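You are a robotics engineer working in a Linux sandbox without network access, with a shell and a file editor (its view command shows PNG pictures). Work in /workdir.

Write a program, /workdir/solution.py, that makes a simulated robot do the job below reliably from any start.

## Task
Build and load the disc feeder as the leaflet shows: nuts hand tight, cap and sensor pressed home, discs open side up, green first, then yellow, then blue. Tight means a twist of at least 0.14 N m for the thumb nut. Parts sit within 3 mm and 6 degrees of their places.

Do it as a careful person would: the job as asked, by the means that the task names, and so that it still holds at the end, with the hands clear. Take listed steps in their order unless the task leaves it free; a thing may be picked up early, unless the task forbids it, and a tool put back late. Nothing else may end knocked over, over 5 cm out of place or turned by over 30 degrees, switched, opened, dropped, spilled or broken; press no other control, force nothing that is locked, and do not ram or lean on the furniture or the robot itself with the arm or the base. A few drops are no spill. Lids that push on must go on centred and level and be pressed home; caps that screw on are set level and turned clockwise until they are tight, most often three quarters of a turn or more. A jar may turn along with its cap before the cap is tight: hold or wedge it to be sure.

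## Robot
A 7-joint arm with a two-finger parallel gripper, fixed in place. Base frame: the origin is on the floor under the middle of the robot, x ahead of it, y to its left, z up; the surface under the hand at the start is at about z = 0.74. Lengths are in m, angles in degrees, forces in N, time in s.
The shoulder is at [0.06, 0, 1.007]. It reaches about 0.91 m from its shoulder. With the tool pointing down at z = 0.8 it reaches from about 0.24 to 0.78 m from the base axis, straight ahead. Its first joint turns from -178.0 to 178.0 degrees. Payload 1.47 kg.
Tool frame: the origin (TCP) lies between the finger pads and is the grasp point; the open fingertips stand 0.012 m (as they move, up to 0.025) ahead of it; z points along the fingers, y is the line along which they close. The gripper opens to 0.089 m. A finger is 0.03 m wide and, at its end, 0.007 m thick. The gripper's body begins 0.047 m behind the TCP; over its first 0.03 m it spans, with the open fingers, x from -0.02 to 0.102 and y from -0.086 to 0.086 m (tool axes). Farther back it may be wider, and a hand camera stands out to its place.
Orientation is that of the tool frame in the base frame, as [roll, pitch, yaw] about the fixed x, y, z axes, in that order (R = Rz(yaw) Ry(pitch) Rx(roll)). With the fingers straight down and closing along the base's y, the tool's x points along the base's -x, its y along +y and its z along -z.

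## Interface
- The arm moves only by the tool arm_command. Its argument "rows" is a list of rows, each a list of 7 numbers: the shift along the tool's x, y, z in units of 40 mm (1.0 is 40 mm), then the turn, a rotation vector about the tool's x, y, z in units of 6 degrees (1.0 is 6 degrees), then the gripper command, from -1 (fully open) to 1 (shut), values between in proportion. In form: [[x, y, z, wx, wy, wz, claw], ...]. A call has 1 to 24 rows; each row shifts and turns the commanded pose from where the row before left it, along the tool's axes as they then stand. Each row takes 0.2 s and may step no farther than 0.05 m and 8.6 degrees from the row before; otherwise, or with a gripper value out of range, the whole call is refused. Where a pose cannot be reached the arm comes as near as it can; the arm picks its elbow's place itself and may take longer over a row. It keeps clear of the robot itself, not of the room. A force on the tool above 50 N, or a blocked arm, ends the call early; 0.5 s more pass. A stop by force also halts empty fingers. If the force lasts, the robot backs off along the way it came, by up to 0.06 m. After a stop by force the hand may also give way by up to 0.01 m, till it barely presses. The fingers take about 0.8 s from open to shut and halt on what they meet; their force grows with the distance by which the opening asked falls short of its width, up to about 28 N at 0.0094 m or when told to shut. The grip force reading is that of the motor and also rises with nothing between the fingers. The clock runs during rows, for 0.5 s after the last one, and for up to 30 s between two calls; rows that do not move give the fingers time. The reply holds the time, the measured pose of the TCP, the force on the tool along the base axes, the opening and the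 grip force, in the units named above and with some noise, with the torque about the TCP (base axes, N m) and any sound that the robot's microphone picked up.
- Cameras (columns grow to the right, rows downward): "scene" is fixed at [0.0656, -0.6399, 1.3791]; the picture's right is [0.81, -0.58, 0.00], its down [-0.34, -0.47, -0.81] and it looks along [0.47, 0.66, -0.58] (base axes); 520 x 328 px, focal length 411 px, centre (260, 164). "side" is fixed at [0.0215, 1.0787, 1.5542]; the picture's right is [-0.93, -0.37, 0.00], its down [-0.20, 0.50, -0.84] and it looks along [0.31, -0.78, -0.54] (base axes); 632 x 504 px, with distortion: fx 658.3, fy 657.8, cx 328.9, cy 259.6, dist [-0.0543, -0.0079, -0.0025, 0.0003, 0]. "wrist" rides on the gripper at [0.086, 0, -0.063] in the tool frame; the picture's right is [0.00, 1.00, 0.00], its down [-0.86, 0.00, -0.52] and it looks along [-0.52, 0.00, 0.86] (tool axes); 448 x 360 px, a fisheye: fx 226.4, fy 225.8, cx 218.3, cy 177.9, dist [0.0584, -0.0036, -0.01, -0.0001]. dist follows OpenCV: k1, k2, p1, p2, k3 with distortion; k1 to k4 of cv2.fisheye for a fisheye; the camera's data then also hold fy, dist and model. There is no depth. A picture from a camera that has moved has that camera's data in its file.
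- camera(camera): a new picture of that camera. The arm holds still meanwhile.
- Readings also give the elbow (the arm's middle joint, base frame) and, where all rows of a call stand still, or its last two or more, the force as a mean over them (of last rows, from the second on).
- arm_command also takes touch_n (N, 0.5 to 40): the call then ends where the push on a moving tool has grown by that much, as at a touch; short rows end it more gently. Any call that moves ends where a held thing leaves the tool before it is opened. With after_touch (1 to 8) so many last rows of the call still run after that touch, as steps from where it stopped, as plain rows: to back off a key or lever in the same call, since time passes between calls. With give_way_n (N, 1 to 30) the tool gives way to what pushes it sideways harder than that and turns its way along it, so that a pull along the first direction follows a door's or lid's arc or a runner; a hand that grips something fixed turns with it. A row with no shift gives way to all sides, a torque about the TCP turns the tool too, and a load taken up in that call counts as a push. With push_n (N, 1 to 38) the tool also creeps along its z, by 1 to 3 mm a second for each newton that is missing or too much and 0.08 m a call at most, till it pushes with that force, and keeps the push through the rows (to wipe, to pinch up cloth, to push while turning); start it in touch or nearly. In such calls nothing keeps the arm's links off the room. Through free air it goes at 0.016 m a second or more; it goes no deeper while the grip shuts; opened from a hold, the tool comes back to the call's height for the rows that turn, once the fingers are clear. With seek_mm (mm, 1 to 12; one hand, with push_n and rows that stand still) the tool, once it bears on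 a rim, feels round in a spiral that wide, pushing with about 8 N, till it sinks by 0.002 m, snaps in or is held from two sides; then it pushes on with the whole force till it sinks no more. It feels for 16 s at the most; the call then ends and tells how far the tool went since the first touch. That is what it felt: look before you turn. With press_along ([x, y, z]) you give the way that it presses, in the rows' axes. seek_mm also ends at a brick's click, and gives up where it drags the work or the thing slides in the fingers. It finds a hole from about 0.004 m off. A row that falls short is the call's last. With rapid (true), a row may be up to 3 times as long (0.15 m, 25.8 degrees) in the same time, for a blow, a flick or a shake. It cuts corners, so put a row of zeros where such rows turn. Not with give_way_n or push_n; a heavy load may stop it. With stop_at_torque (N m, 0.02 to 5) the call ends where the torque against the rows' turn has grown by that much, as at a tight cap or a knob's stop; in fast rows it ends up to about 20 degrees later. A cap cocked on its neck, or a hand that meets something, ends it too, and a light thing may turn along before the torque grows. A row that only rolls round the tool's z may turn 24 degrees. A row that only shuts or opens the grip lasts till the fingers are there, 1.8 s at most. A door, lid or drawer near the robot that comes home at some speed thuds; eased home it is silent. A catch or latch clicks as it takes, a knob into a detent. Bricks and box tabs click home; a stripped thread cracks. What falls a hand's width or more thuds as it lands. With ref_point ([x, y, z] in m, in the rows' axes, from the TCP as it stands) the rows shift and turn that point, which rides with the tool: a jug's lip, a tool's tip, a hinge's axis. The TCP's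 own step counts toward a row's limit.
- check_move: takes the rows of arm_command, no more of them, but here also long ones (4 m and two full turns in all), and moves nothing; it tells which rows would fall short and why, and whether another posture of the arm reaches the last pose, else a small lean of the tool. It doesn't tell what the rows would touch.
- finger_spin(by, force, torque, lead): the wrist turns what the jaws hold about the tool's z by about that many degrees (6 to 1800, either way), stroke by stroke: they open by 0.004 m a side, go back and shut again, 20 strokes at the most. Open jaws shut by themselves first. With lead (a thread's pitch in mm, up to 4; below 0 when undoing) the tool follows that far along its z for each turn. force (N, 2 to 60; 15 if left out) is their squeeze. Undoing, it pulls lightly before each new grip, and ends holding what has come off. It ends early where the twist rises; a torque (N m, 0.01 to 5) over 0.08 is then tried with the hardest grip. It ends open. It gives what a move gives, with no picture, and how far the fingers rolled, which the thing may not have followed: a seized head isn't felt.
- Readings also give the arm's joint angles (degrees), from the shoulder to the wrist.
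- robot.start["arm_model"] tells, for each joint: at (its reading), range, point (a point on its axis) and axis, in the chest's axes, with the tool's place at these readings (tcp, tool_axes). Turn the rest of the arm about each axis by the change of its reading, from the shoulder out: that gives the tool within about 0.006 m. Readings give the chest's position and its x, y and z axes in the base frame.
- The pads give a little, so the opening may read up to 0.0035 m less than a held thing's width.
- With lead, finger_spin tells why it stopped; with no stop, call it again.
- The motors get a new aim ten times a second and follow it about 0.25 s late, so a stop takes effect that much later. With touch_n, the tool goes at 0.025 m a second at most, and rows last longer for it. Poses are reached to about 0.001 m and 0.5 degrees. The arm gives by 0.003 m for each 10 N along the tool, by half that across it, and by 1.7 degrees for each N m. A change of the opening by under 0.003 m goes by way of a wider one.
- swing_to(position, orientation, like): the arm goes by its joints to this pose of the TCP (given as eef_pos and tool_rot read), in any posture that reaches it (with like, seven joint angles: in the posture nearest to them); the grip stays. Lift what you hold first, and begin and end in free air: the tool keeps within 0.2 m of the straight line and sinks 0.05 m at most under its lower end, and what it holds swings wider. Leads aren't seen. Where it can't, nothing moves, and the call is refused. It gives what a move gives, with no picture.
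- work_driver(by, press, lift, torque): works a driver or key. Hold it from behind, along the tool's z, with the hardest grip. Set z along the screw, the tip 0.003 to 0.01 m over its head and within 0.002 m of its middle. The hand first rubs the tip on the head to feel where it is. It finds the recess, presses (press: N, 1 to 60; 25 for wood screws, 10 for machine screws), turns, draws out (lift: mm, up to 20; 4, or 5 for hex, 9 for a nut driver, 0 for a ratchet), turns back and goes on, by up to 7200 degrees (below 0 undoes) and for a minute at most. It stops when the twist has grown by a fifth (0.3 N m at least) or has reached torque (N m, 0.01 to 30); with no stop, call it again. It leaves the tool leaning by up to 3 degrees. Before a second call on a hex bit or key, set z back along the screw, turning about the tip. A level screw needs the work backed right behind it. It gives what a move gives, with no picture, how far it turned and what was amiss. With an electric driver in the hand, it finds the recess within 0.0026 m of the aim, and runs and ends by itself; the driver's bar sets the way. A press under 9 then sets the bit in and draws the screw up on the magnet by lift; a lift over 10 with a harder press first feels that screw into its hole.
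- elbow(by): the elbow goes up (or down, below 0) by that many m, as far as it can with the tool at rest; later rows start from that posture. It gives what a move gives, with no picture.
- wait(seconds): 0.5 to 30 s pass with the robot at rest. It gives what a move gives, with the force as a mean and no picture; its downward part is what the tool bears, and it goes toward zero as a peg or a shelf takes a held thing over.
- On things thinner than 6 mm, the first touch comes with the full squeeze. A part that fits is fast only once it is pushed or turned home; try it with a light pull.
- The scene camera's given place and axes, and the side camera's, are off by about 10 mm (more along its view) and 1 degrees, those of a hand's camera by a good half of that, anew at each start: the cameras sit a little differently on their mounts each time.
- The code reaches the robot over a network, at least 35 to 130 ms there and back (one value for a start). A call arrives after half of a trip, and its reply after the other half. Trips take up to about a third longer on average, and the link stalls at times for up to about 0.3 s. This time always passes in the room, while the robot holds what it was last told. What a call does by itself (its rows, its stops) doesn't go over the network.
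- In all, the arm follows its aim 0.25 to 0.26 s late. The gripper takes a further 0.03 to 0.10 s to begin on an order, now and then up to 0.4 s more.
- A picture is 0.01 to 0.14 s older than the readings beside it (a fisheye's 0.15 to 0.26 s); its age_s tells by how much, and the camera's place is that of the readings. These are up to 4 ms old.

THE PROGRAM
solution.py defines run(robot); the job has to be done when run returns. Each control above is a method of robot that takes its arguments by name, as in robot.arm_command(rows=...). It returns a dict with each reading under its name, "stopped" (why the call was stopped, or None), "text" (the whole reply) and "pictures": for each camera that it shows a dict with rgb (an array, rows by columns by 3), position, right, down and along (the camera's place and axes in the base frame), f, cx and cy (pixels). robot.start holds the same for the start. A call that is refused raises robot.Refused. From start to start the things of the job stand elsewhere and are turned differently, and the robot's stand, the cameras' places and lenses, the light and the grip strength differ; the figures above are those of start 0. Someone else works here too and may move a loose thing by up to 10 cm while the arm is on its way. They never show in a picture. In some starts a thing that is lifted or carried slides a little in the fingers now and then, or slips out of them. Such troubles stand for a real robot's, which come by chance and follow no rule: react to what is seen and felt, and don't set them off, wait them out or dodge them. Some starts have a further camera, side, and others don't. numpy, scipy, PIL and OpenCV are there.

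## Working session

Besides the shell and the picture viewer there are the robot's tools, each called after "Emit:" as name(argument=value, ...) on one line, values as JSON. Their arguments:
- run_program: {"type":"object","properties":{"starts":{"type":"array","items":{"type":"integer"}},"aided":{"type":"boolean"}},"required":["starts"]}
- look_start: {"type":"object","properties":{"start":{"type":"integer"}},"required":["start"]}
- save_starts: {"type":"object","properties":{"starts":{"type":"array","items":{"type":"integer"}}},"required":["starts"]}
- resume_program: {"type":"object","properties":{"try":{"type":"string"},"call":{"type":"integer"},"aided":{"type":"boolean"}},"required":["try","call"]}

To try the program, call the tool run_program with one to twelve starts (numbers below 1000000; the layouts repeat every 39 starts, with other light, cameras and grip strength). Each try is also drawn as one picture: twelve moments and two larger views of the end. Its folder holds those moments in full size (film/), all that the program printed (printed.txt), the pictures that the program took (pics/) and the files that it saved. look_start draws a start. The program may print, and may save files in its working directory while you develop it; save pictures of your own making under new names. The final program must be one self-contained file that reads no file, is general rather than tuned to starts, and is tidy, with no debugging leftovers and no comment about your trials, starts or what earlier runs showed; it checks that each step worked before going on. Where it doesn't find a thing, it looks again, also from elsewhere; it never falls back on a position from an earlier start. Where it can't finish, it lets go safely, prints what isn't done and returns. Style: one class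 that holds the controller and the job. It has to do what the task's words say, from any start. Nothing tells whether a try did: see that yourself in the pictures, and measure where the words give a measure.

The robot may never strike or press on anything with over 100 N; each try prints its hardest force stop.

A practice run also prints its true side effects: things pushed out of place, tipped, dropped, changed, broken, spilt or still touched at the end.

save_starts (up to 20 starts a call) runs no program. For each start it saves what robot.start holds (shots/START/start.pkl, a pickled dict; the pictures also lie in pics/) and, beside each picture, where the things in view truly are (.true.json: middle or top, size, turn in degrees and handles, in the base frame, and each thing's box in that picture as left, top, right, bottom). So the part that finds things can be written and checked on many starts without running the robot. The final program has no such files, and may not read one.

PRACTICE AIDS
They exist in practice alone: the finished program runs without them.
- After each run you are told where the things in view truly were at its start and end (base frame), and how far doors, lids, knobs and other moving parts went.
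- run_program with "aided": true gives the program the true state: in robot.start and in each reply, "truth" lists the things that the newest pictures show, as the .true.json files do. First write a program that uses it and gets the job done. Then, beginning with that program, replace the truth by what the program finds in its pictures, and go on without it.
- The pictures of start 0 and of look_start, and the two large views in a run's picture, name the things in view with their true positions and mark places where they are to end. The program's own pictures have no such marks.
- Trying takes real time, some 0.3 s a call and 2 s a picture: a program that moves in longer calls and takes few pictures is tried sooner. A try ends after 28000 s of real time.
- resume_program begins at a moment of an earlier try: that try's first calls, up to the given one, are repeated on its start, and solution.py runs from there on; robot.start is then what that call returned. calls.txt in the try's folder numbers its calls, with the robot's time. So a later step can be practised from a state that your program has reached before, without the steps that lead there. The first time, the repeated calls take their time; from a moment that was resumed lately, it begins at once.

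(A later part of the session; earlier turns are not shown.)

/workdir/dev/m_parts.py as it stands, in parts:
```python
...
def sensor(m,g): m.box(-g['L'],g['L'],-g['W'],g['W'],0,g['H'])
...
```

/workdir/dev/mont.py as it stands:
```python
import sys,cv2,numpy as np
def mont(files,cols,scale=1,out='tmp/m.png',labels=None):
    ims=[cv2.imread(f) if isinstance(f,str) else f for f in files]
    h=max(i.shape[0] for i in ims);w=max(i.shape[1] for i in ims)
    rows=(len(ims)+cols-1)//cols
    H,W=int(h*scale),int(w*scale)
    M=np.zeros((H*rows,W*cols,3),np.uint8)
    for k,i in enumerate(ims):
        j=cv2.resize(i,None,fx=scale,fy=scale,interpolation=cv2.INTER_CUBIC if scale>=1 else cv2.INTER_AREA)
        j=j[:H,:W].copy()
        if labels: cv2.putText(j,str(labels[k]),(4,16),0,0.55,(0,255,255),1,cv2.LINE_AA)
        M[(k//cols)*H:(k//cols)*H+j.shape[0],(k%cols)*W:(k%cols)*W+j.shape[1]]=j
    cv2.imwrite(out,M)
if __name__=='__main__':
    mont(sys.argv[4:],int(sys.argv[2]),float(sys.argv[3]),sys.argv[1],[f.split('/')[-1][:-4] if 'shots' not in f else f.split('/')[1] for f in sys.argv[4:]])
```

View /workdir/tmp/a.png

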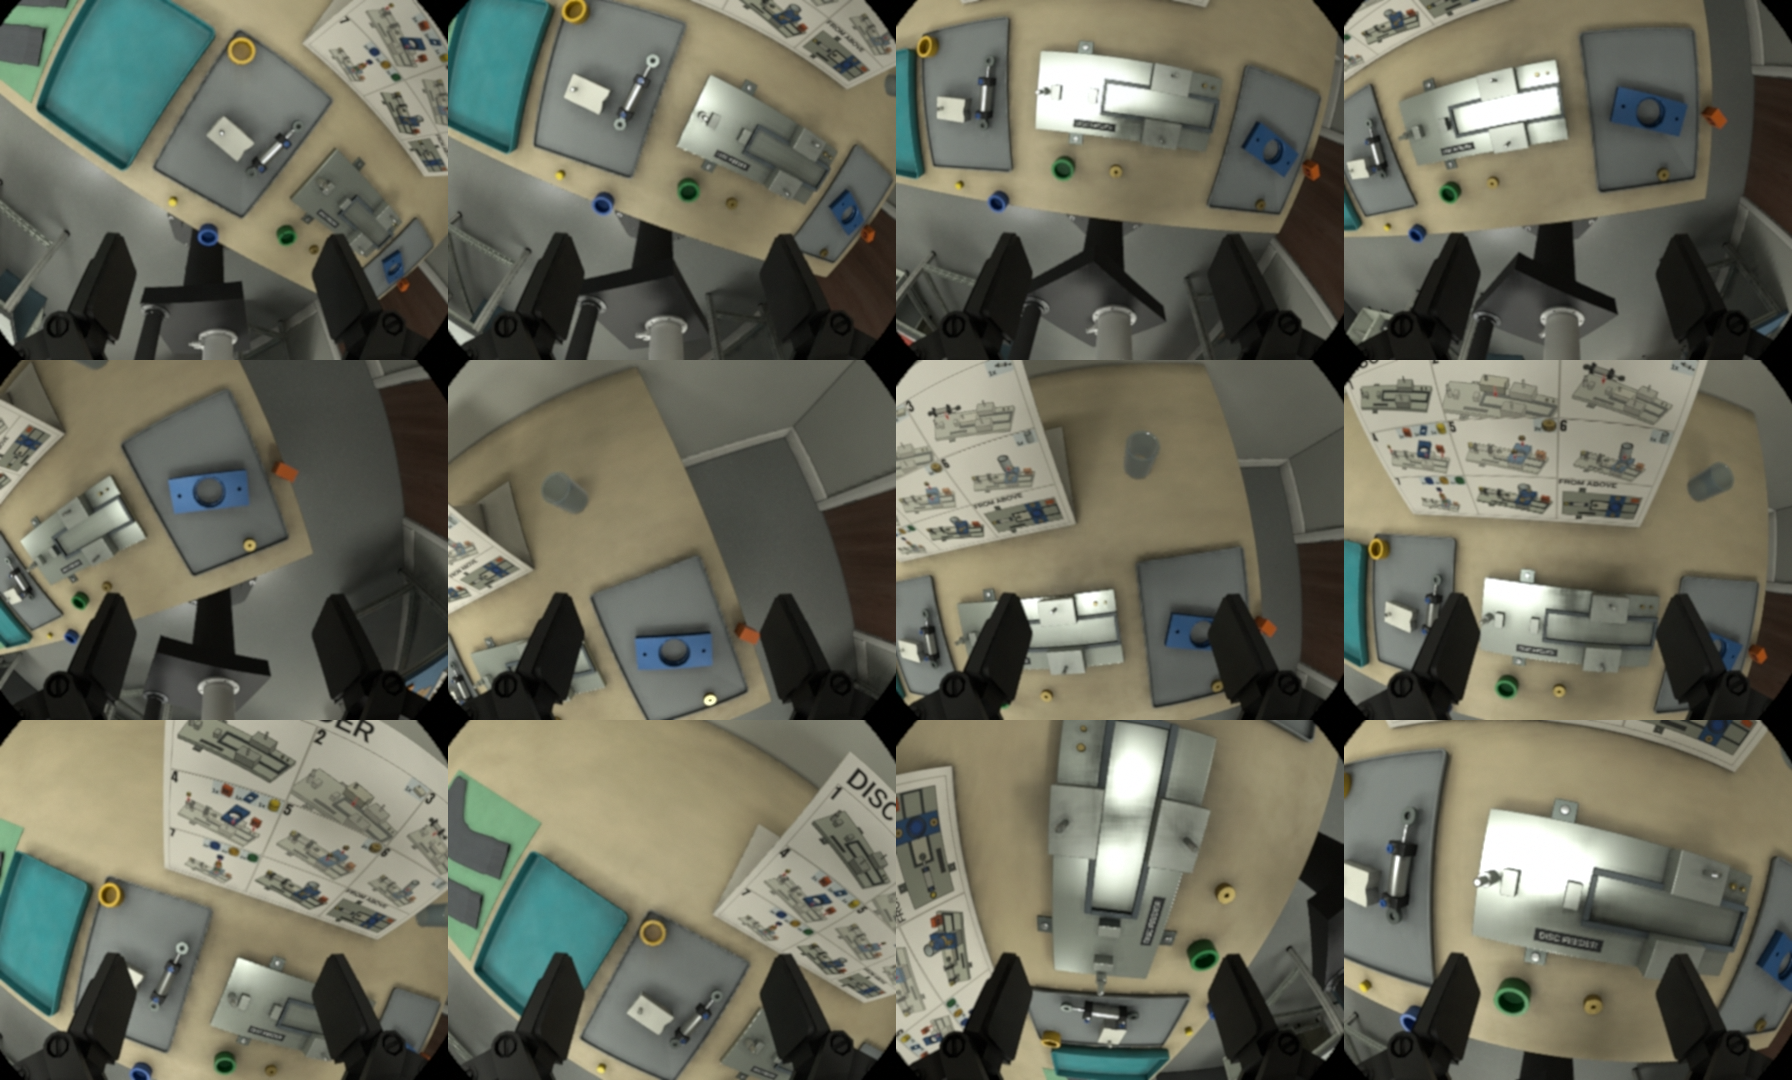

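```bash
cd /workdir && cat dev/m_base.py dev/m_base4.py dev/m_parts.py; python3 - <<'E'
import pickle,sys,cv2,numpy as np
sys.path.insert(0,'dev')
from mont import mont
P=pickle.load(open('runs/004_start0/pics.pkl','rb'))
print([p['tag'] for p in P])
d=pickle.load(open('shots/0/start.pkl','rb'));print([j['range'] for j in d['arm_model']['joints']] if 'joints' in d['arm_model'] else d['arm_model'])
ims=[np.clip(p['rgb'][118:238,148:288,::-1]*1.25,0,255).astype(np.uint8) for p in P[21:-9]]
mont(ims[::2],6,2,'tmp/a.png')
E
```

```text
import sys;sys.path.insert(0,'dev')
from meas import *
P=pickle.load(open('runs/004_start0/pics.pkl','rb'))
def base(m,g):
    m.box(-g['L'],g['L'],-g['W'],g['W'],0,g['H'],False)
    m.box(g['ox0'],g['ox1'],-g['ow'],g['ow'],g['H'],g['oh']);m.holes.append(('b',g['ix0'],g['ix1'],-g['iw'],g['iw'],g['H'],g['oh']+1))
    m.rect(g['ix0'],g['ix1'],-g['iw'],g['iw'],g['oh']);m.rect(g['ix0'],g['ix1'],-g['iw'],g['iw'],g['H'])
    for s in(1,-1):
        a,b=sorted((s*g['by0'],s*g['by1']));m.box(g['bx0'],g['bx1'],a,b,g['H'],g['bh'])
        m.cyl(g['sx'],s*g['sy'],g['sr'],g['bh'],g['sh'])
    for x in(g['s1'],g['s2']): m.box(x-g['sl'],x+g['sl'],-g['sw'],g['sw'],g['H'],g['sah'])
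    m.rect(g['lx0'],g['lx1'],g['ly0'],g['ly1'],g['lz'])
    m.cyl(g['px'],0,g['pr'],g['H'],g['ph']);m.cyl(g['px'],0,g['pr2'],g['ph'],g['ph2'])
    m.cyl(g['q1'],g['qy'],g['qr1'],g['H'],g['qh']);m.cyl(g['q2'],g['qy'],g['qr2'],g['H'],g['qh'])
if __name__=='__main__':
    x=np.load('tmp/cal0.npy');g={'c%d'%i:v for i,v in enumerate(np.r_[x[:3]*1e3,np.degrees(x[3:])])}
    geo=dict(L=150,W=65,H=12,ox0=-41,ox1=150,ow=29,oh=20,ix0=-35,ix1=144,iw=22,by0=22,by1=63,bx0=29,bx1=87,bh=38,sx=58,sy=49,sr=3,sh=62,s1=-113,s2=-55,sl=6.5,sw=12,sah=28,lx0=-83,lx1=-13,ly0=-55,ly1=-41,lz=12.3,px=-134,pr=6.5,ph=36,pr2=4,ph2=52,q1=118,q2=134,qy=46,qr1=3.5,qr2=2.5,qh=20)
    g.update(geo,X=473,Y=64.5,Z=740,yaw=-90)
    pics=P[:21];C=['c%d'%i for i in range(6)]
    fit(base,g,['X','Y','Z','yaw']+C,pics,(4,3))
    fit(base,g,['X','Y','yaw']+C+list(geo),pics,(3,2,1.5))
    V=['v%d_%d'%(k,i) for k in range(21) for i in range(6)];pr={n:(0.3 if int(n[-1])<3 else 10) for n in V}
    fit(base,g,['X','Y','yaw']+C+list(geo)+V,pics,(2,1.5),prior=pr)
    print(np.array([g[n] for n in V]).reshape(-1,6).round(2))
    pickle.dump(g,open('tmp/gbase.pkl','wb'))
    cv2.imwrite('tmp/a.png',np.vstack([draw(base,g,pics[k],k,4)[100:950] for k in (2,10)]))
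import sys;sys.path.insert(0,'dev')
from m_base import *
A=pickle.load(open('runs/006_start0/pics.pkl','rb'));Q=[p for p in A if p['tag']=='base']
g=pickle.load(open('tmp/gbase2.pkl','rb'))
g.update(Z=740,H=13.9,lz=14.2,i0=0,i1=0,i2=0,i3=0,oh=21.7,bh=40.7,sah=29.7,sh=64.5,ph2=55,qh=21.5,ph=38)
geo=[k for k in g if k not in('X','Y','Z','yaw','H','L') and not(k[0] in 'ci' and k[1].isdigit())]
C=['c%d'%i for i in range(6)];I=['i0','i1','i2','i3']
fit(base,g,['X','Y','yaw']+C,Q,(2.5,1.5))
fit(base,g,['X','Y','yaw','L']+C+geo,Q,(2,1.5))
pickle.dump(g,open('tmp/gbase4.pkl','wb'))
import sys;sys.path.insert(0,'dev')
from meas import *
from mont import mont
P=pickle.load(open('runs/004_start0/pics.pkl','rb'));g0=pickle.load(open('tmp/gbase4.pkl','rb'));g0={k:v for k,v in g0.items() if k[0]=='c' and k[1].isdigit()}
def pusher(m,g):
    pts=[(-g['L'],-g['W']),(g['L'],-g['W']),(g['L'],-g['n']),(g['v'],0),(g['L'],g['n']),(g['L'],g['W']),(-g['L'],g['W'])]
    m.poly(pts,g['H']);m.poly(pts,0)
    for p in pts: m.line((*p,0),(*p,g['H']))
    m.sol.append(('b',-g['L'],g['L'],-g['W'],g['W'],0,g['H']));m.cyl(g['px'],0,g['pr'],g['H'],g['ph'])
def bridge(m,g):
    m.box(-g['W'],g['W'],-g['L'],g['L'],0,g['H']);m.circle(0,0,g['r0'],g['H']);m.circle(0,0,g['r1'],g['h1']);m.circle(0,0,g['r2'],0)
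    m.holes+=[('c',0,0,g['r0'],g['h1'],20),('c',0,0,g['r1'],-1,20)]
    for s in(1,-1): m.circle(0,s*g['hy'],g['hr'],g['H'])
def sensor(m,g): m.box(-g['L'],g['L'],-g['W'],g['W'],0,g['H'])
def ring(m,g):
    m.cyl(0,0,g['r'],0,g['H'],True,True)
    if 'ri' in g: m.circle(0,0,g['ri'],g['H'])
def cylinder(m,g):
    for a,b in(('a0','a1'),('b0','b1')):
        m.box(g[a],g[b],-g['W'],g['W'],0,g['H']);m.cyl((g[a]+g[b])/2,0,g['pr'],g['H']+5,g['ph'])
    m.cylx(g['a1'],g['b0'],0,12,g['br']);m.cylx(g['b1'],g['e2']-g['er'],0,12,g['rr'])
    for e in('e1','e2'): m.cyl(g[e],0,g['er'],g['ez0'],g['ez'],True,True);m.circle(g[e],0,g['hr'],g['ez'])
J=[(pusher,dict(L=33,W=21,n=19,v=27,H=24,px=-21,pr=4,ph=38),(323,208,740,25),range(29,33)),
(bridge,dict(L=63,W=29,H=16,r0=26,r1=22,r2=22,h1=8,hy=49,hr=3.6),(309,17,740,-19),range(21,27)),
(sensor,dict(L=16,W=10,H=34),(435,-197,744,-83),[37,38,39,40,45,47]),
(ring,dict(r=20,ri=15,H=24),(357,125,740,0),[25,26,27,28,30,32]),
(ring,dict(r=8,H=15),(310,116,740,0),[25,26,27,28,30,32]),
(ring,dict(r=11,ri=3,H=12),(271,-200,740,0),range(41,45)),
(ring,dict(r=25,ri=22,H=80),(409,-274,744,0),[37,38,39,45,46,47,48]),
(cylinder,dict(a0=-43,a1=-29,b0=15,b1=29,W=12,H=24,pr=5,ph=35,br=10,rr=3,e1=-56,e2=56,er=10,ez0=8,ez=16,hr=4.8),(463,369,744,82),range(33,37))]
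ims=[]
for b,geo,(X,Y,Z,yaw),ids in J:
    g=dict(g0,**geo,X=X,Y=Y,Z=Z,yaw=yaw);pics=[P[i] for i in ids];F=['X','Y']+(['yaw'] if b!=ring else [])
    print(b.__name__);fit(b,g,F,pics,(3,2),verbose=False);fit(b,g,F[(b==cylinder):]+list(geo) if b!=cylinder else ['X','yaw']+list(geo),pics,(4,3,2,1.5),sep=2)
    ims+=[draw(b,g,pics[k],k,4 if b!=bridge else 2.5 ,470) for k in (0,1)] if b!=bridge else [draw(b,g,pics[k],k,3,470) for k in (0,2)]
mont(ims,4,1,'tmp/a.png')
['base', 'base', 'base', 'base', 'base', 'base', 'base', 'base', 'base', 'base', 'base', 'base', 'base', 'base', 'base', 'base', 'base', 'base', 'base', 'base', 'base', 'bridge', 'bridge', 'bridge', 'bridge', 'cap', 'cap', 'cap', 'cap', 'pusher', 'pusher', 'pusher', 'pusher', 'cyl', 'cyl', 'cyl', 'cyl', 'sensor', 'sensor', 'sensor', 'sensor', 'nut', 'nut', 'nut', 'nut', 'tube', 'tube', 'tube', 'tube', 'grip', 'grip', 'grip', 'grip', 'grip', 'grip', 'grip', 'grip', 'grip']
{'at': [85.96, -31.78, -58.76, 122.64, -27.57, 76.77, -141.73], 'range': [[-175.0, 175.0], [-116.0, 118.0], [-175.0, 175.0], [-3.0, 181.0], [-175.0, 175.0], [-95.0, 178.0], [-175.0, 175.0]], 'point': [[0.06, 0.0, 0.0], [0.06, 0.0, 0.0], [0.0491, -0.1539, 0.2491], [0.0955, -0.134, 0.2634], [0.3919, 0.0541, 0.2521], [0.3919, 0.0541, 0.2521], [0.4516, 0.1012, 0.1551]], 'axis': [[0.0, 0.0, 1.0], [-0.9975, 0.0704, 0.0], [-0.0371, -0.5254, 0.8501], [-0.4662, 0.7615, 0.4503], [0.7643, 0.603, -0.2285], [-0.6194, 0.7851, -0.0004], [0.0005, -0.0001, -1.0]], 'slides': [False, False, False, False, False, False, False], 'tcp': [0.4516, 0.1011, 0.0053], 'tool_axes': [[-1.0, 0.0, -0.0005], [0.0, 1.0, -0.0001], [0.0005, -0.0001, -1.0]]}
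```

View /workdir/tmp/a.png

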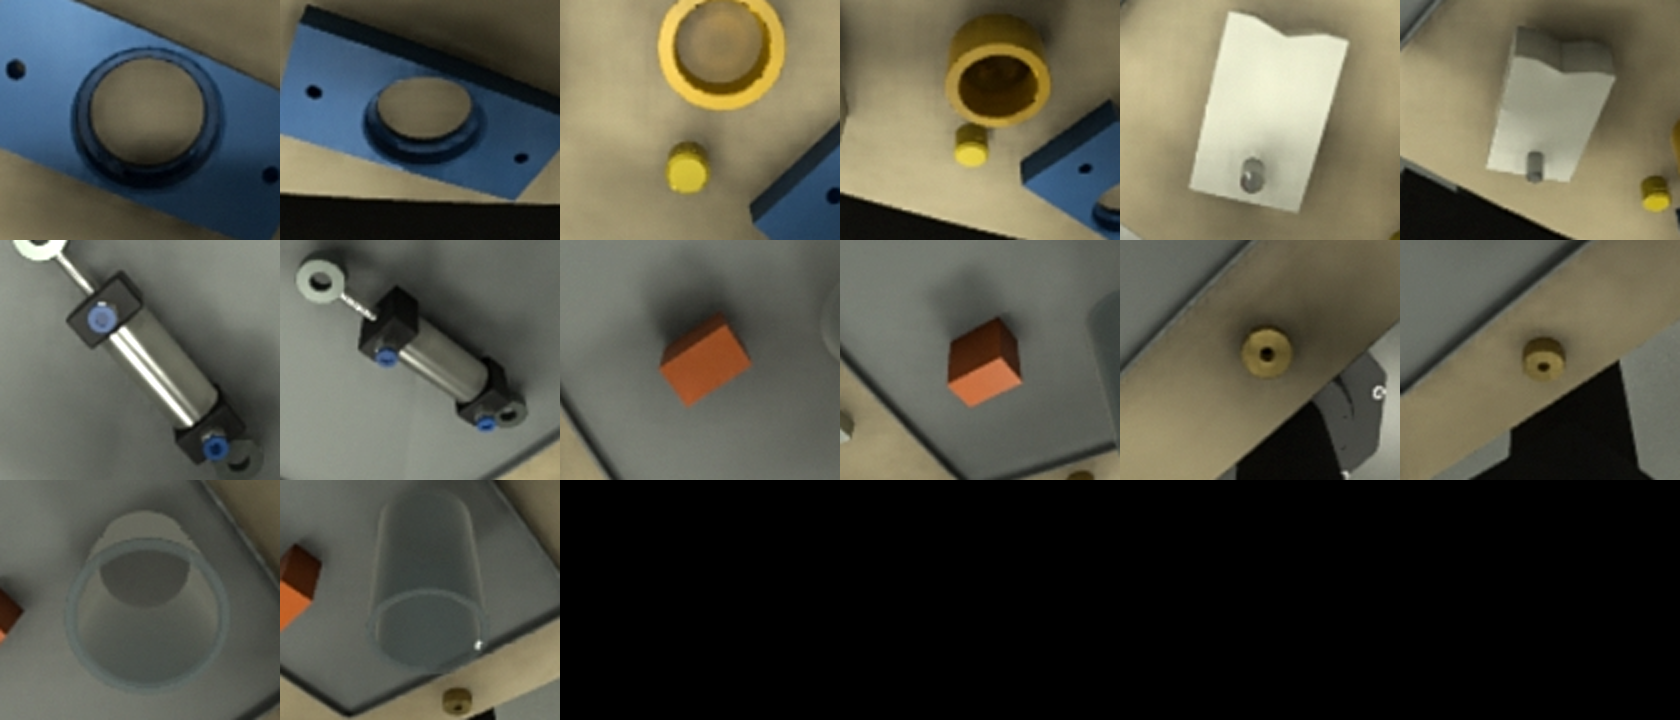

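```bash
cd /workdir && cat > dev/src/1_geometry.py <<'E'
"""Builds and loads the disc feeder.

Lengths are in mm and angles in degrees. A pose is a 4 x 4 matrix. Every thing has its origin at the
middle of its foot. The feeder's x runs along the channel, from the post toward the sensor.
"""
from types import SimpleNamespace

import cv2
import numpy as np
from scipy import fft
from scipy.spatial import cKDTree
from scipy.spatial.transform import Rotation


# ---------------------------------------------------------------------------------------------- poses

def frame(shift=(0, 0, 0), turn=(0, 0, 0)):
    """The pose with this origin and this rotation vector."""
    pose = np.eye(4)
    pose[:3, :3] = Rotation.from_rotvec(np.array(turn, float), degrees=True).as_matrix()
    pose[:3, 3] = shift
    return pose


def level(x, y, z, yaw=0.0):
    return frame((x, y, z), (0, 0, yaw))


def inverse(pose):
    return np.linalg.inv(pose)


def apply(pose, points):
    return np.asarray(points, float) @ pose[:3, :3].T + pose[:3, 3]


def turn_of(pose):
    return Rotation.from_matrix(pose[:3, :3]).as_rotvec(degrees=True)


def yaw_of(pose):
    return np.degrees(np.arctan2(pose[0, 1] * -1 + pose[1, 0], pose[0, 0] + pose[1, 1]))


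def lean_of(pose):
    """How far the pose's z is from straight up."""
    return np.degrees(np.arccos(np.clip(pose[2, 2], -1, 1)))


def wrap(angle):
    return (angle + 180) % 360 - 180


def distance(a, b):
    """The level distance between two poses."""
    return np.hypot(*(a[:2, 3] - b[:2, 3]))


def raised(pose, height):
    return frame((0, 0, height)) @ pose

E
cat > dev/src/2_shapes.py <<'E'

# --------------------------------------------------------------------------------------------- shapes

def stroke(start, end):
    """Points along a straight edge, each with the edge's direction: rows of six numbers."""
    start, end = np.array(start, float), np.array(end, float)
    length = np.linalg.norm(end - start)
    count = int(np.clip(length / 1.2, 1, 150))
    points = start + (end - start) * (np.arange(count)[:, None] + 0.5) / count
    return np.c_[points, np.tile((end - start) / max(length, 1e-9), (count, 1))]


def loop(corners, z):
    return np.vstack([stroke((*a, z), (*b, z)) for a, b in zip(corners, corners[1:] + corners[:1])])


def circle(x, y, radius, z):
    angle = np.linspace(0, 2 * np.pi, max(16, int(5 * radius)), endpoint=False)
    cos, sin = np.cos(angle), np.sin(angle)
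    return np.c_[x + radius * cos, y + radius * sin, z + 0 * cos, -sin, cos, 0 * cos]


def rectangle(x0, x1, y0, y1):
    return [(x0, y0), (x1, y0), (x1, y1), (x0, y1)]


def moved(pose, edges):
    return np.c_[apply(pose, edges[:, :3]), edges[:, 3:] @ pose[:3, :3].T]


def solid(pose, half, is_round, bore, edges):
    """A box or a cylinder about its own z, perhaps with a bore along that axis."""
    return SimpleNamespace(pose=pose, inward=inverse(pose), half=np.array(half, float), is_round=is_round,
                           bore=bore, edges=edges)


def block(x0, x1, y0, y1, z0, z1, bore=0, outline=None):
    outline = rectangle(x0, x1, y0, y1) if outline is None else outline
    edges = [np.zeros((0, 6))] + [stroke((*corner, z0), (*corner, z1)) for corner in outline]
    if outline:
        edges += [loop(outline, z0), loop(outline, z1)]
    return solid(frame(((x0 + x1) / 2, (y0 + y1) / 2, (z0 + z1) / 2)),
                 (abs(x1 - x0) / 2, abs(y1 - y0) / 2, (z1 - z0) / 2), False, bore, np.vstack(edges))


def peg(x, y, radius, z0, z1, bore=0):
    edges = [circle(x, y, r, z) for r in (radius, bore) if r for z in (z0, z1)]
    return solid(frame((x, y, (z0 + z1) / 2)), (radius, radius, (z1 - z0) / 2), True, bore, np.vstack(edges))


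def rod(x0, x1, z, radius):
    return solid(frame(((x0 + x1) / 2, 0, z), (0, 90, 0)), (radius, radius, (x1 - x0) / 2), True, 0,
                 np.zeros((0, 6)))


def shape(solids, marks=(), clear=False):
    """A model made of solids. Marks are further edges; a clear thing hides nothing."""
    corners = np.array([[x, y, z] for x in (-1, 1) for y in (-1, 1) for z in (-1, 1)])
    extent = np.vstack([apply(s.pose, corners * s.half) for s in solids])
    return SimpleNamespace(solids=solids, edges=np.vstack([s.edges for s in solids] + list(marks)), clear=clear,
                           low=extent.min(0), high=extent.max(0), reach=np.linalg.norm(extent, axis=1).max())


def outline_from(model, eye):
    """The model's edges with the sides of its round solids as they are seen from this point."""
    edges = [model.edges]
    for part in model.solids:
        if part.is_round:
            x, y, _ = apply(part.inward, eye)
            radius, _, half = part.half
            spread = np.arccos(min(radius / max(np.hypot(x, y), 1e-6), 1))
            for angle in np.arctan2(y, x) + np.array([spread, -spread]) if spread else ():
                foot = radius * np.cos(angle), radius * np.sin(angle)
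                edges.append(moved(part.pose, stroke((*foot, -half), (*foot, half))))
    return np.vstack(edges)


def hides(model, points, eye, margin=-0.15):
    """Which of the points the model hides from the eye, all in the model's frame."""
    hidden = np.zeros(len(points), bool)
    for part in [] if model.clear else model.solids:
        start = apply(part.inward, points)
        ray = apply(part.inward, eye) - start + 1e-9
        half = part.half + margin
        bounds = np.stack([(-half - start) / ray, (half - start) / ray])
        enter, leave = np.maximum(bounds.min(0).max(1), 0), np.minimum(bounds.max(0).min(1), 1)
        if part.is_round:
            square = (ray[:, :2] ** 2).sum(1)
            middle = -(start[:, :2] * ray[:, :2]).sum(1) / square
            chord = np.sqrt(np.maximum(middle ** 2 - ((start[:, :2] ** 2).sum(1) - half[0] ** 2) / square, 0))
            enter, leave = np.maximum(enter, middle - chord), np.minimum(leave, middle + chord)
        hit = enter < leave
        if part.bore:
            widest = np.maximum(*[np.hypot(*(start + ray * t[:, None])[:, :2].T) for t in (enter, leave)])
            hit &= widest > part.bore - margin
        hidden |= hit
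    return hidden


def gap_to(model, points):
    """The distance from each point to the model, below zero inside it."""
    least = np.full(len(points), np.inf)
    for part in model.solids:
        local = np.abs(apply(part.inward, points))
        radial = np.hypot(local[:, 0], local[:, 1])
        if part.is_round:
            local = np.c_[radial, radial * 0, local[:, 2]]
        beyond = local - part.half
        gap = np.linalg.norm(np.maximum(beyond, 0), axis=1) + np.minimum(beyond.max(1), 0)
        least = np.minimum(least, np.maximum(gap, part.bore - radial) if part.bore else gap)
    return least


POST_X, STUD_X, STUD_Y = -133.9, 57.3, 49.05

FEEDER = shape(
    [block(-148.3, 148.3, -64.5, 64.5, 0, 13.9),
     block(-41.8, -36.1, -28.7, 28.7, 13.9, 21, outline=[]), block(143.3, 149.2, -28.7, 28.7, 13.9, 21, outline=[]),
     peg(POST_X, 0, 6.9, 13.9, 38), peg(POST_X, 0, 4, 38, 54.6),
     peg(117.2, 46.17, 3.75, 13.9, 21.5), peg(133, 46.17, 2.56, 13.9, 21.5)]
    + [block(x - 6.8, x + 6.8, -11.8, 11.8, 13.9, 29.3) for x in (-113.85, -56.06)]
    + [block(-41.8, 149.2, side * 21.9, side * 28.7, 13.9, 21, outline=[]) for side in (-1, 1)]
    + [block(28.4, 85.7, side * 21.9, side * 62.7, 13.9, 40.4) for side in (-1, 1)]
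    + [peg(STUD_X, side * STUD_Y, 3, 40.4, 63.8) for side in (-1, 1)],
    [loop(rectangle(-83.8, -14.1, -54.85, -41.2), 14.2)]
    + [loop(wall, z) for wall in (rectangle(-41.8, 149.2, -28.7, 28.7), rectangle(-36.1, 143.3, -21.9, 21.9))
       for z in (13.9, 21)])
PUSHER = shape([block(-32.8, 32.8, -20.6, 20.6, 0, 23.6,
                      outline=[(-32.8, -20.6), (32.8, -20.6), (32.8, -14), (29, 0), (32.8, 14), (32.8, 20.6),
                               (-32.8, 20.6)]),
                peg(-19, 0, 4, 23.6, 37.3)])
CYLINDER = shape([block(-43.5, -29, -12, 12, 0, 23.8), block(14.5, 28.3, -12, 12, 0, 23.8),
                  peg(-36.3, 0, 4.2, 23.8, 35), peg(21.4, 0, 4.2, 23.8, 35),
                  peg(-56.5, 0, 10, 8, 16, bore=4.4), peg(56.5, 0, 10, 8, 16, bore=4.4),
                  rod(-29, 14.5, 12, 10.5), rod(28.3, 46.5, 12, 2.5)])
BRIDGE = shape([block(-29, 29, -63, 63, 0, 7, bore=21.4, outline=[]),
                block(-29, 29, -63, 63, 7, 16, bore=26.8, outline=[])],
               [block(-29, 29, -63, 63, 0, 16).edges, circle(0, 0, 26.8, 16), circle(0, 0, 21.4, 0),
                circle(0, -49, 3.35, 16), circle(0, 49, 3.35, 16)])
SENSOR = shape([block(-16, 16, -10, 10, 0, 34)])
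CAP = shape([peg(0, 0, 8, 0, 14)])
NUT = shape([peg(0, 0, 11, 0, 12, bore=3)])
TUBE = shape([peg(0, 0, 25, 0, 80, bore=21)], clear=True)
DISC = shape([peg(0, 0, 20, 0, 24, bore=15)])


def fingertip(gap):
    """How far the fingertips stand ahead of the TCP."""
    return np.sqrt(57 ** 2 - (gap / 2 - 9) ** 2) - 31.8


def fingers(gap):
    """The fingers with their links at this opening, in the tool's frame."""
    tip, inner = fingertip(gap), gap / 2
    return shape([block(-x, x, side * (inner + y0), side * (inner + y1), tip - back, tip - front)
                  for side in (-1, 1)
                  for x, y0, y1, front, back in ((15, 0, 7, 0, 38), (15, 0, 12, 12, 45), (17, -4, 19, 38, 70))])

E
cat > dev/src/3_vision.py <<'E'

# --------------------------------------------------------------------------------------------- vision

def make_view(picture, tool, gap):
    """A picture with what is needed to project into it. A hand camera's pose follows from the tool's."""
    axes = Rotation.from_matrix(np.c_[picture['right'], picture['down'], picture['along']])
    return SimpleNamespace(
        image=cv2.GaussianBlur(np.asarray(picture['rgb'], np.float32), (0, 0), 0.5), tool=tool, gap=gap,
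        pose=frame(1000 * np.array(picture['position']), axes.as_rotvec(degrees=True)),
        focal=np.array([picture['f'], picture.get('fy', picture['f'])]),
        centre=np.array([picture['cx'], picture['cy']]), dist=picture.get('dist', np.zeros(4)),
        fisheye=picture.get('model') == 'fisheye')


def project(view, points):
    """The pixels of points given in the camera's frame, and which of them lie in the picture."""
    radial = np.hypot(points[..., 0], points[..., 1]) + 1e-9
    angle = np.minimum(np.arctan2(radial, points[..., 2]), 1.3)
    ray = angle if view.fisheye else np.tan(angle)
    bend = 0
    for factor in view.dist[3::-1] if view.fisheye else view.dist[1::-1]:
        bend = (bend + float(factor)) * ray * ray
    pixels = points[..., :2] * (ray * (1 + bend) / radial)[..., None] * view.focal + view.centre
    height, width = view.image.shape[:2]
    x, y = pixels[..., 0], pixels[..., 1]
    inside = (x > 3) & (x < width - 4) & (y > 3) & (y < (300 if view.fisheye else height - 4))
    return pixels, inside & (angle < (1.05 if view.fisheye else 0.75))


def sample(view, pixels):
    grid = pixels.reshape(len(pixels), -1, 2).astype(np.float32)
    return cv2.remap(view.image, grid, None, cv2.INTER_CUBIC).reshape(*pixels.shape[:-1], 3)


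def in_sight(view, points, screens):
    """Which points (base frame) are hidden neither by the fingers nor by the screens (model, pose)."""
    eye, seen = view.pose[:3, 3], np.ones(len(points), bool)
    for model, pose in screens + ([] if view.tool is None else [(fingers(view.gap), view.tool)]):
        ray = eye - points
        share = np.clip(((pose[:3, 3] - points) * ray).sum(1) / (ray * ray).sum(1), 0, 1)
        near = seen & (np.linalg.norm(points + ray * share[:, None] - pose[:3, 3], axis=1) < model.reach + 2)
        if near.any():
            back = inverse(pose)
            seen[near] = ~hides(model, apply(back, points[near]), apply(back, eye), margin=1.0)
    return seen


def match_edges(view, model, pose, screens, reach):
    """Looks for the model's visible edges in the picture, up to reach pixels to either side.

    Returns the edge points (camera frame), their normals in the picture, how far along these the edge
    was found, and its contrast.
    """
    to_camera = inverse(view.pose) @ pose
    eye = inverse(to_camera)[:3, 3]
    edges = outline_from(model, eye)
    points = apply(to_camera, edges[:, :3])
    pixels, inside = project(view, points)
    along = project(view, points + edges[:, 3:] @ to_camera[:3, :3].T)[0] - pixels
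    scale = np.linalg.norm(along, axis=1)
    keep = np.flatnonzero(inside & (scale > 0.25 * view.focal[0] / np.linalg.norm(points, axis=1)))
    keep = keep[~hides(model, edges[keep, :3], eye)]
    keep = keep[in_sight(view, apply(pose, edges[keep, :3]), screens)]
    if len(keep) < 6:
        return None
    points, pixels, along = points[keep], pixels[keep], along[keep] / scale[keep, None]
    normal = along[:, ::-1] * (-1, 1)

    pairs = cKDTree(pixels).query_pairs(3.0, output_type='ndarray')
    pairs = np.vstack([pairs, pairs[:, ::-1]])
    aside = np.abs(((pixels[pairs[:, 1]] - pixels[pairs[:, 0]]) * normal[pairs[:, 0]]).sum(1))
    crowded = np.zeros(len(keep), bool)
    crowded[pairs[(aside > 0.7) & (aside < 2.3), 0]] = True

    steps = np.arange(-reach - 1, reach + 1.01, 0.5)
    grid = (pixels[:, None, None] + normal[:, None, None] * steps[:, None, None]
            + along[:, None, None] * np.array([-1, 0, 1])[:, None])
    profile = sample(view, grid).mean(2)
    slope, steps = np.linalg.norm(profile[:, 2:] - profile[:, :-2], axis=2), steps[2:-2]
    before, here, after = slope[:, :-2], slope[:, 1:-1], slope[:, 2:]
    peaks = here * ((here > before) & (here >= after))
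    best = np.arange(len(keep)), np.argmax(peaks * np.exp(-(steps / reach) ** 2), axis=1)
    bend = np.minimum(before[best] - 2 * here[best] + after[best], -1e-6)
    offset = steps[best[1]] + np.clip(0.25 * (before[best] - after[best]) / bend, -0.5, 0.5)
    weight = np.minimum(scale[keep], 1.5) * np.where(crowded, 0.1, 1)
    return SimpleNamespace(points=points, normal=normal, offset=offset, contrast=peaks[best], weight=weight)


def fit(model, start, views, slack, screens=(), reaches=(4, 2.5, 1.5, 1.5), mount_slack=None):
    """Moves a model from start until its edges lie on those in the views.

    slack tells how far it may be off along and about its own axes. With mount_slack the hand camera's
    place on the hand is fitted too, and the views are corrected. Returns the pose and the share of the
    visible edges that were found.
    """
    stiffness = np.diag(1 / np.r_[slack, np.full(6, 1e-4) if mount_slack is None else mount_slack] ** 2)
    full_contrast = 8 if model.clear else 25
    cameras = [view.pose for view in views]
    change, pose, support = np.zeros(12), start, 0.0
    for reach in reaches:
        slopes, offsets, weights, sharps = [], [], [], []
        for view in views:
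            found = match_edges(view, model, pose, list(screens), reach)
            if found is None:
                continue
            pixels = project(view, found.points)[0]
            pull = np.stack([((project(view, found.points + 0.1 * axis)[0] - pixels) * found.normal).sum(1) * 10
                             for axis in np.eye(3)], axis=1)
            to_model = inverse(pose) @ view.pose
            local = pull @ to_model[:3, :3].T
            slopes.append(np.c_[local, np.radians(np.cross(apply(to_model, found.points), local)),
                                -pull, -np.radians(np.cross(found.points, pull))])
            offsets.append(found.offset)
            weights.append(found.weight)
            sharps.append(np.clip(found.contrast / full_contrast, 0, 1))
        if not slopes:
            return start, 0.0
        slope, offset, weight, sharp = map(np.concatenate, (slopes, offsets, weights, sharps))
        step = np.zeros(12)
        for _ in range(8):
            miss = offset - slope @ step
            trust = weight * sharp ** 2 / (1 + (4 * miss / reach) ** 2)
            step = np.linalg.solve(slope.T @ (slope * trust[:, None]) + stiffness,
                                   slope.T @ (trust * offset) - stiffness @ change)
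        change += step
        pose = start @ frame(change[:3], change[3:6])
        support = np.average(np.minimum(2 * sharp, 1) * np.exp(-(miss / 0.7) ** 2), weights=weight)
        if mount_slack is not None:
            for view, camera in zip(views, cameras):
                view.pose = camera @ frame(change[6:9], change[9:])
    return pose, support

E
cat > dev/build.sh <<'E'
#!/bin/sh
cd /workdir; cat dev/src/[0-9]_*.py > dev/sol.py
E
chmod +x dev/build.sh; dev/build.sh
cat > dev/data.py <<'E'
import sys,pickle,glob;sys.path.insert(0,'/workdir/dev')
from sol import *
from mont import mont
np.set_printoptions(precision=2,suppress=True,linewidth=220)
M0=np.eye(4);M0[:3,:3]=Rotation.from_euler('xyz',[-31.15,0,90],degrees=True).as_matrix();M0[:3,3]=[86.2,0,-63.5]
def files(): return sorted(glob.glob('/workdir/runs/*/survey.pkl'),key=lambda f:int(f.split('start')[1].split('/')[0]))
def load(f,mount=M0):
    d=pickle.load(open(f,'rb'));V=[]
    for p in d['views']:
        v=make_view(p,p['tool'],p['gap']);v.pose=p['tool']@mount;V.append(v)
    return int(f.split('start')[1].split('/')[0]),d,V
def draw(v,items,S=3,box=None,screens=[]):
    im=cv2.resize(np.clip(v.image[:,:,::-1]*1.2,0,255).astype(np.uint8),None,fx=S,fy=S,interpolation=cv2.INTER_CUBIC);A=[]
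    for m,T in items:
        f=match_edges(v,m,T,list(screens),1.5)
        if f is None: continue
        uv=project(v,f.points)[0];A.append(uv)
        for q,w,o,c in zip(uv,f.weight,f.offset,f.contrast): 
            x,y=np.round((q+0.5)*S-0.5).astype(int);im[y:y+1+(S>2),x:x+1+(S>2)]=(0,255,0) if abs(o)<0.6 and c>4 else (0,0,255)
    if box and A:
        uv=A[0];c=((uv.max(0)+uv.min(0))/2*S).astype(int);x0=max(0,c[0]-box//2);y0=max(0,c[1]-box//2);im=im[y0:y0+box,x0:x0+box]
    return im
E
cat > dev/t_cal.py <<'E'
from data import *
import time
F0=pickle.load(open('tmp/feed0.pkl','rb'));out={}
for f in files():
    st,d,V=load(f);b=F0[st%39];t=time.time();T=level(b[1]*1e3,b[2]*1e3,740,b[3]);T0=T
    T,s0=fit(FEEDER,T,V[:5],(20,20,3,.05,.05,5),reaches=(8,6,4,4),mount_slack=(1,1,1,.2,.2,.2))
    T,s1=fit(FEEDER,T,V[:10],(20,20,3,.05,.05,5),reaches=(4,3,2,1.5),mount_slack=(3,3,3,.6,.6,.6));T1=T
    T,s=fit(FEEDER,T,V,(20,20,3,.05,.05,5),reaches=(4,3,2,1.5,1.5),mount_slack=(3,3,3,.6,.6,.6))
    M=inverse(V[0].tool)@V[0].pose;D=inverse(M0)@M;out[st]=(T,M)
    print(st,'%.2f %.2f %.2f'%(s0,s1,s),T[:3,3],'%.2f'%yaw_of(T),'lean %.2f'%lean_of(T),(T-T0)[:2,3],(T-T1)[:3,3],'mount',D[:3,3],turn_of(D),'%.1fs'%(time.time()-t))
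pickle.dump(out,open('tmp/cal.pkl','wb'))
E
python3 dev/t_cal.py
```

```text
0 0.70 0.74 0.69 [472.7   65.32 740.55] -89.96 lean 0.03 [0.7  2.32] [-1.28  1.06  1.99] mount [-3.54  2.87  1.6 ] [0.04 0.39 0.2 ] 4.2s
1 0.70 0.75 0.52 [423.13 116.68 746.49] -90.10 lean 0.20 [ 2.13 -6.32] [-0.76 -1.31  1.87] mount [ 4.65  5.66 -2.39] [-0.12 -0.44 -0.49] 4.2s
2 0.73 0.74 0.48 [ 422.89 -282.88  729.06] -89.79 lean 0.06 [-4.11  8.12] [-0.05 -0.98 -0.58] mount [ 1.79 -7.06 12.61] [ 0.64  0.15 -0.1 ] 4.7s
7 0.66 0.61 0.42 [471.8  343.44 746.58] -45.55 lean 0.05 [14.8  13.44] [-0.31  1.56  1.35] mount [ 3.01 -2.22 -1.96] [ 0.7  -0.37  1.  ] 4.3s
9 0.44 0.45 0.32 [437.47 458.58 742.81] -45.60 lean 0.02 [25.47 -3.42] [ 0.68 -0.63 -3.7 ] mount [ 5.41 -7.4   1.5 ] [-0.1  -0.37 -0.08] 4.2s
10 0.66 0.67 0.54 [468.81 412.28 739.66] -45.29 lean 0.06 [ 2.81 -1.72] [ 1.19 -0.98 -1.94] mount [13.   -6.15 -0.32] [-0.93 -1.16  0.28] 4.3s
12 0.72 0.75 0.50 [501.29 239.12 744.67] -45.16 lean 0.03 [-15.71  -0.88] [ 1.38 -1.38 -0.35] mount [12.3   3.56 -6.72] [-0.17 -1.01  0.15] 4.5s
14 0.69 0.64 0.46 [500.44 243.92 740.56] -44.67 lean 0.20 [10.44 -5.08] [1.31 1.74 1.09] mount [-4.73 -5.94 -7.48] [0.49 0.45 0.29] 4.3s
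17 0.64 0.69 0.41 [ 415.39 -395.46  750.31] -135.13 lean 0.08 [-23.61   3.54] [ 1.1   0.22 -1.  ] mount [ 4.71 10.99 -1.46] [ 0.29 -0.68 -0.18] 4.0s
18 0.66 0.68 0.47 [358.61 451.42 744.06] -45.06 lean 0.26 [15.61  1.42] [ 1.48 -0.48  3.72] mount [9.76 2.64 7.36] [ 0.51 -1.12 -0.3 ] 3.6s
27 0.69 0.68 0.41 [421.96 118.82 727.3 ] -89.40 lean 0.12 [-5.04  4.82] [-0.83  0.5   0.77] mount [-0.78 -9.26  8.16] [ 0.08  0.02 -0.95] 3.4s
31 0.14 0.21 0.19 [456.79  16.3  730.68] -98.09 lean 0.01 [ -0.21 -13.7 ] [-0.62 -1.03  0.75] mount [3.47 1.88 0.12] [ 0.99  1.18 -0.78] 4.1s
34 0.68 0.71 0.43 [466.31 343.78 727.95] -45.04 lean 0.01 [-2.69 -4.22] [-0.62  0.47 -1.51] mount [  3.23 -12.83  11.68] [-0.51 -0.3   0.15] 3.3s
37 0.65 0.65 0.57 [571.04 168.1  739.05] -45.24 lean 0.13 [6.04 3.1 ] [ 4.34 -4.9  -0.42] mount [3.25 2.52 0.74] [ 0.24  0.29 -0.59] 3.8s
```

```bash
cd /workdir && cat > dev/t2.py <<'E'
from data import *
C=pickle.load(open('tmp/cal.pkl','rb'));ims=[]
for f in files():
    st=int(f.split('start')[1].split('/')[0])
    if st in(2,9):
        T,M=C[st];st,d,V=load(f,M);ims+=[draw(V[k],[(FEEDER,T)],2)[:500,100:800] for k in(2,10,11)]
mont(ims,3,0.9,'tmp/a.png')
E
python3 dev/t2.py
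```

```text
(no output)
```

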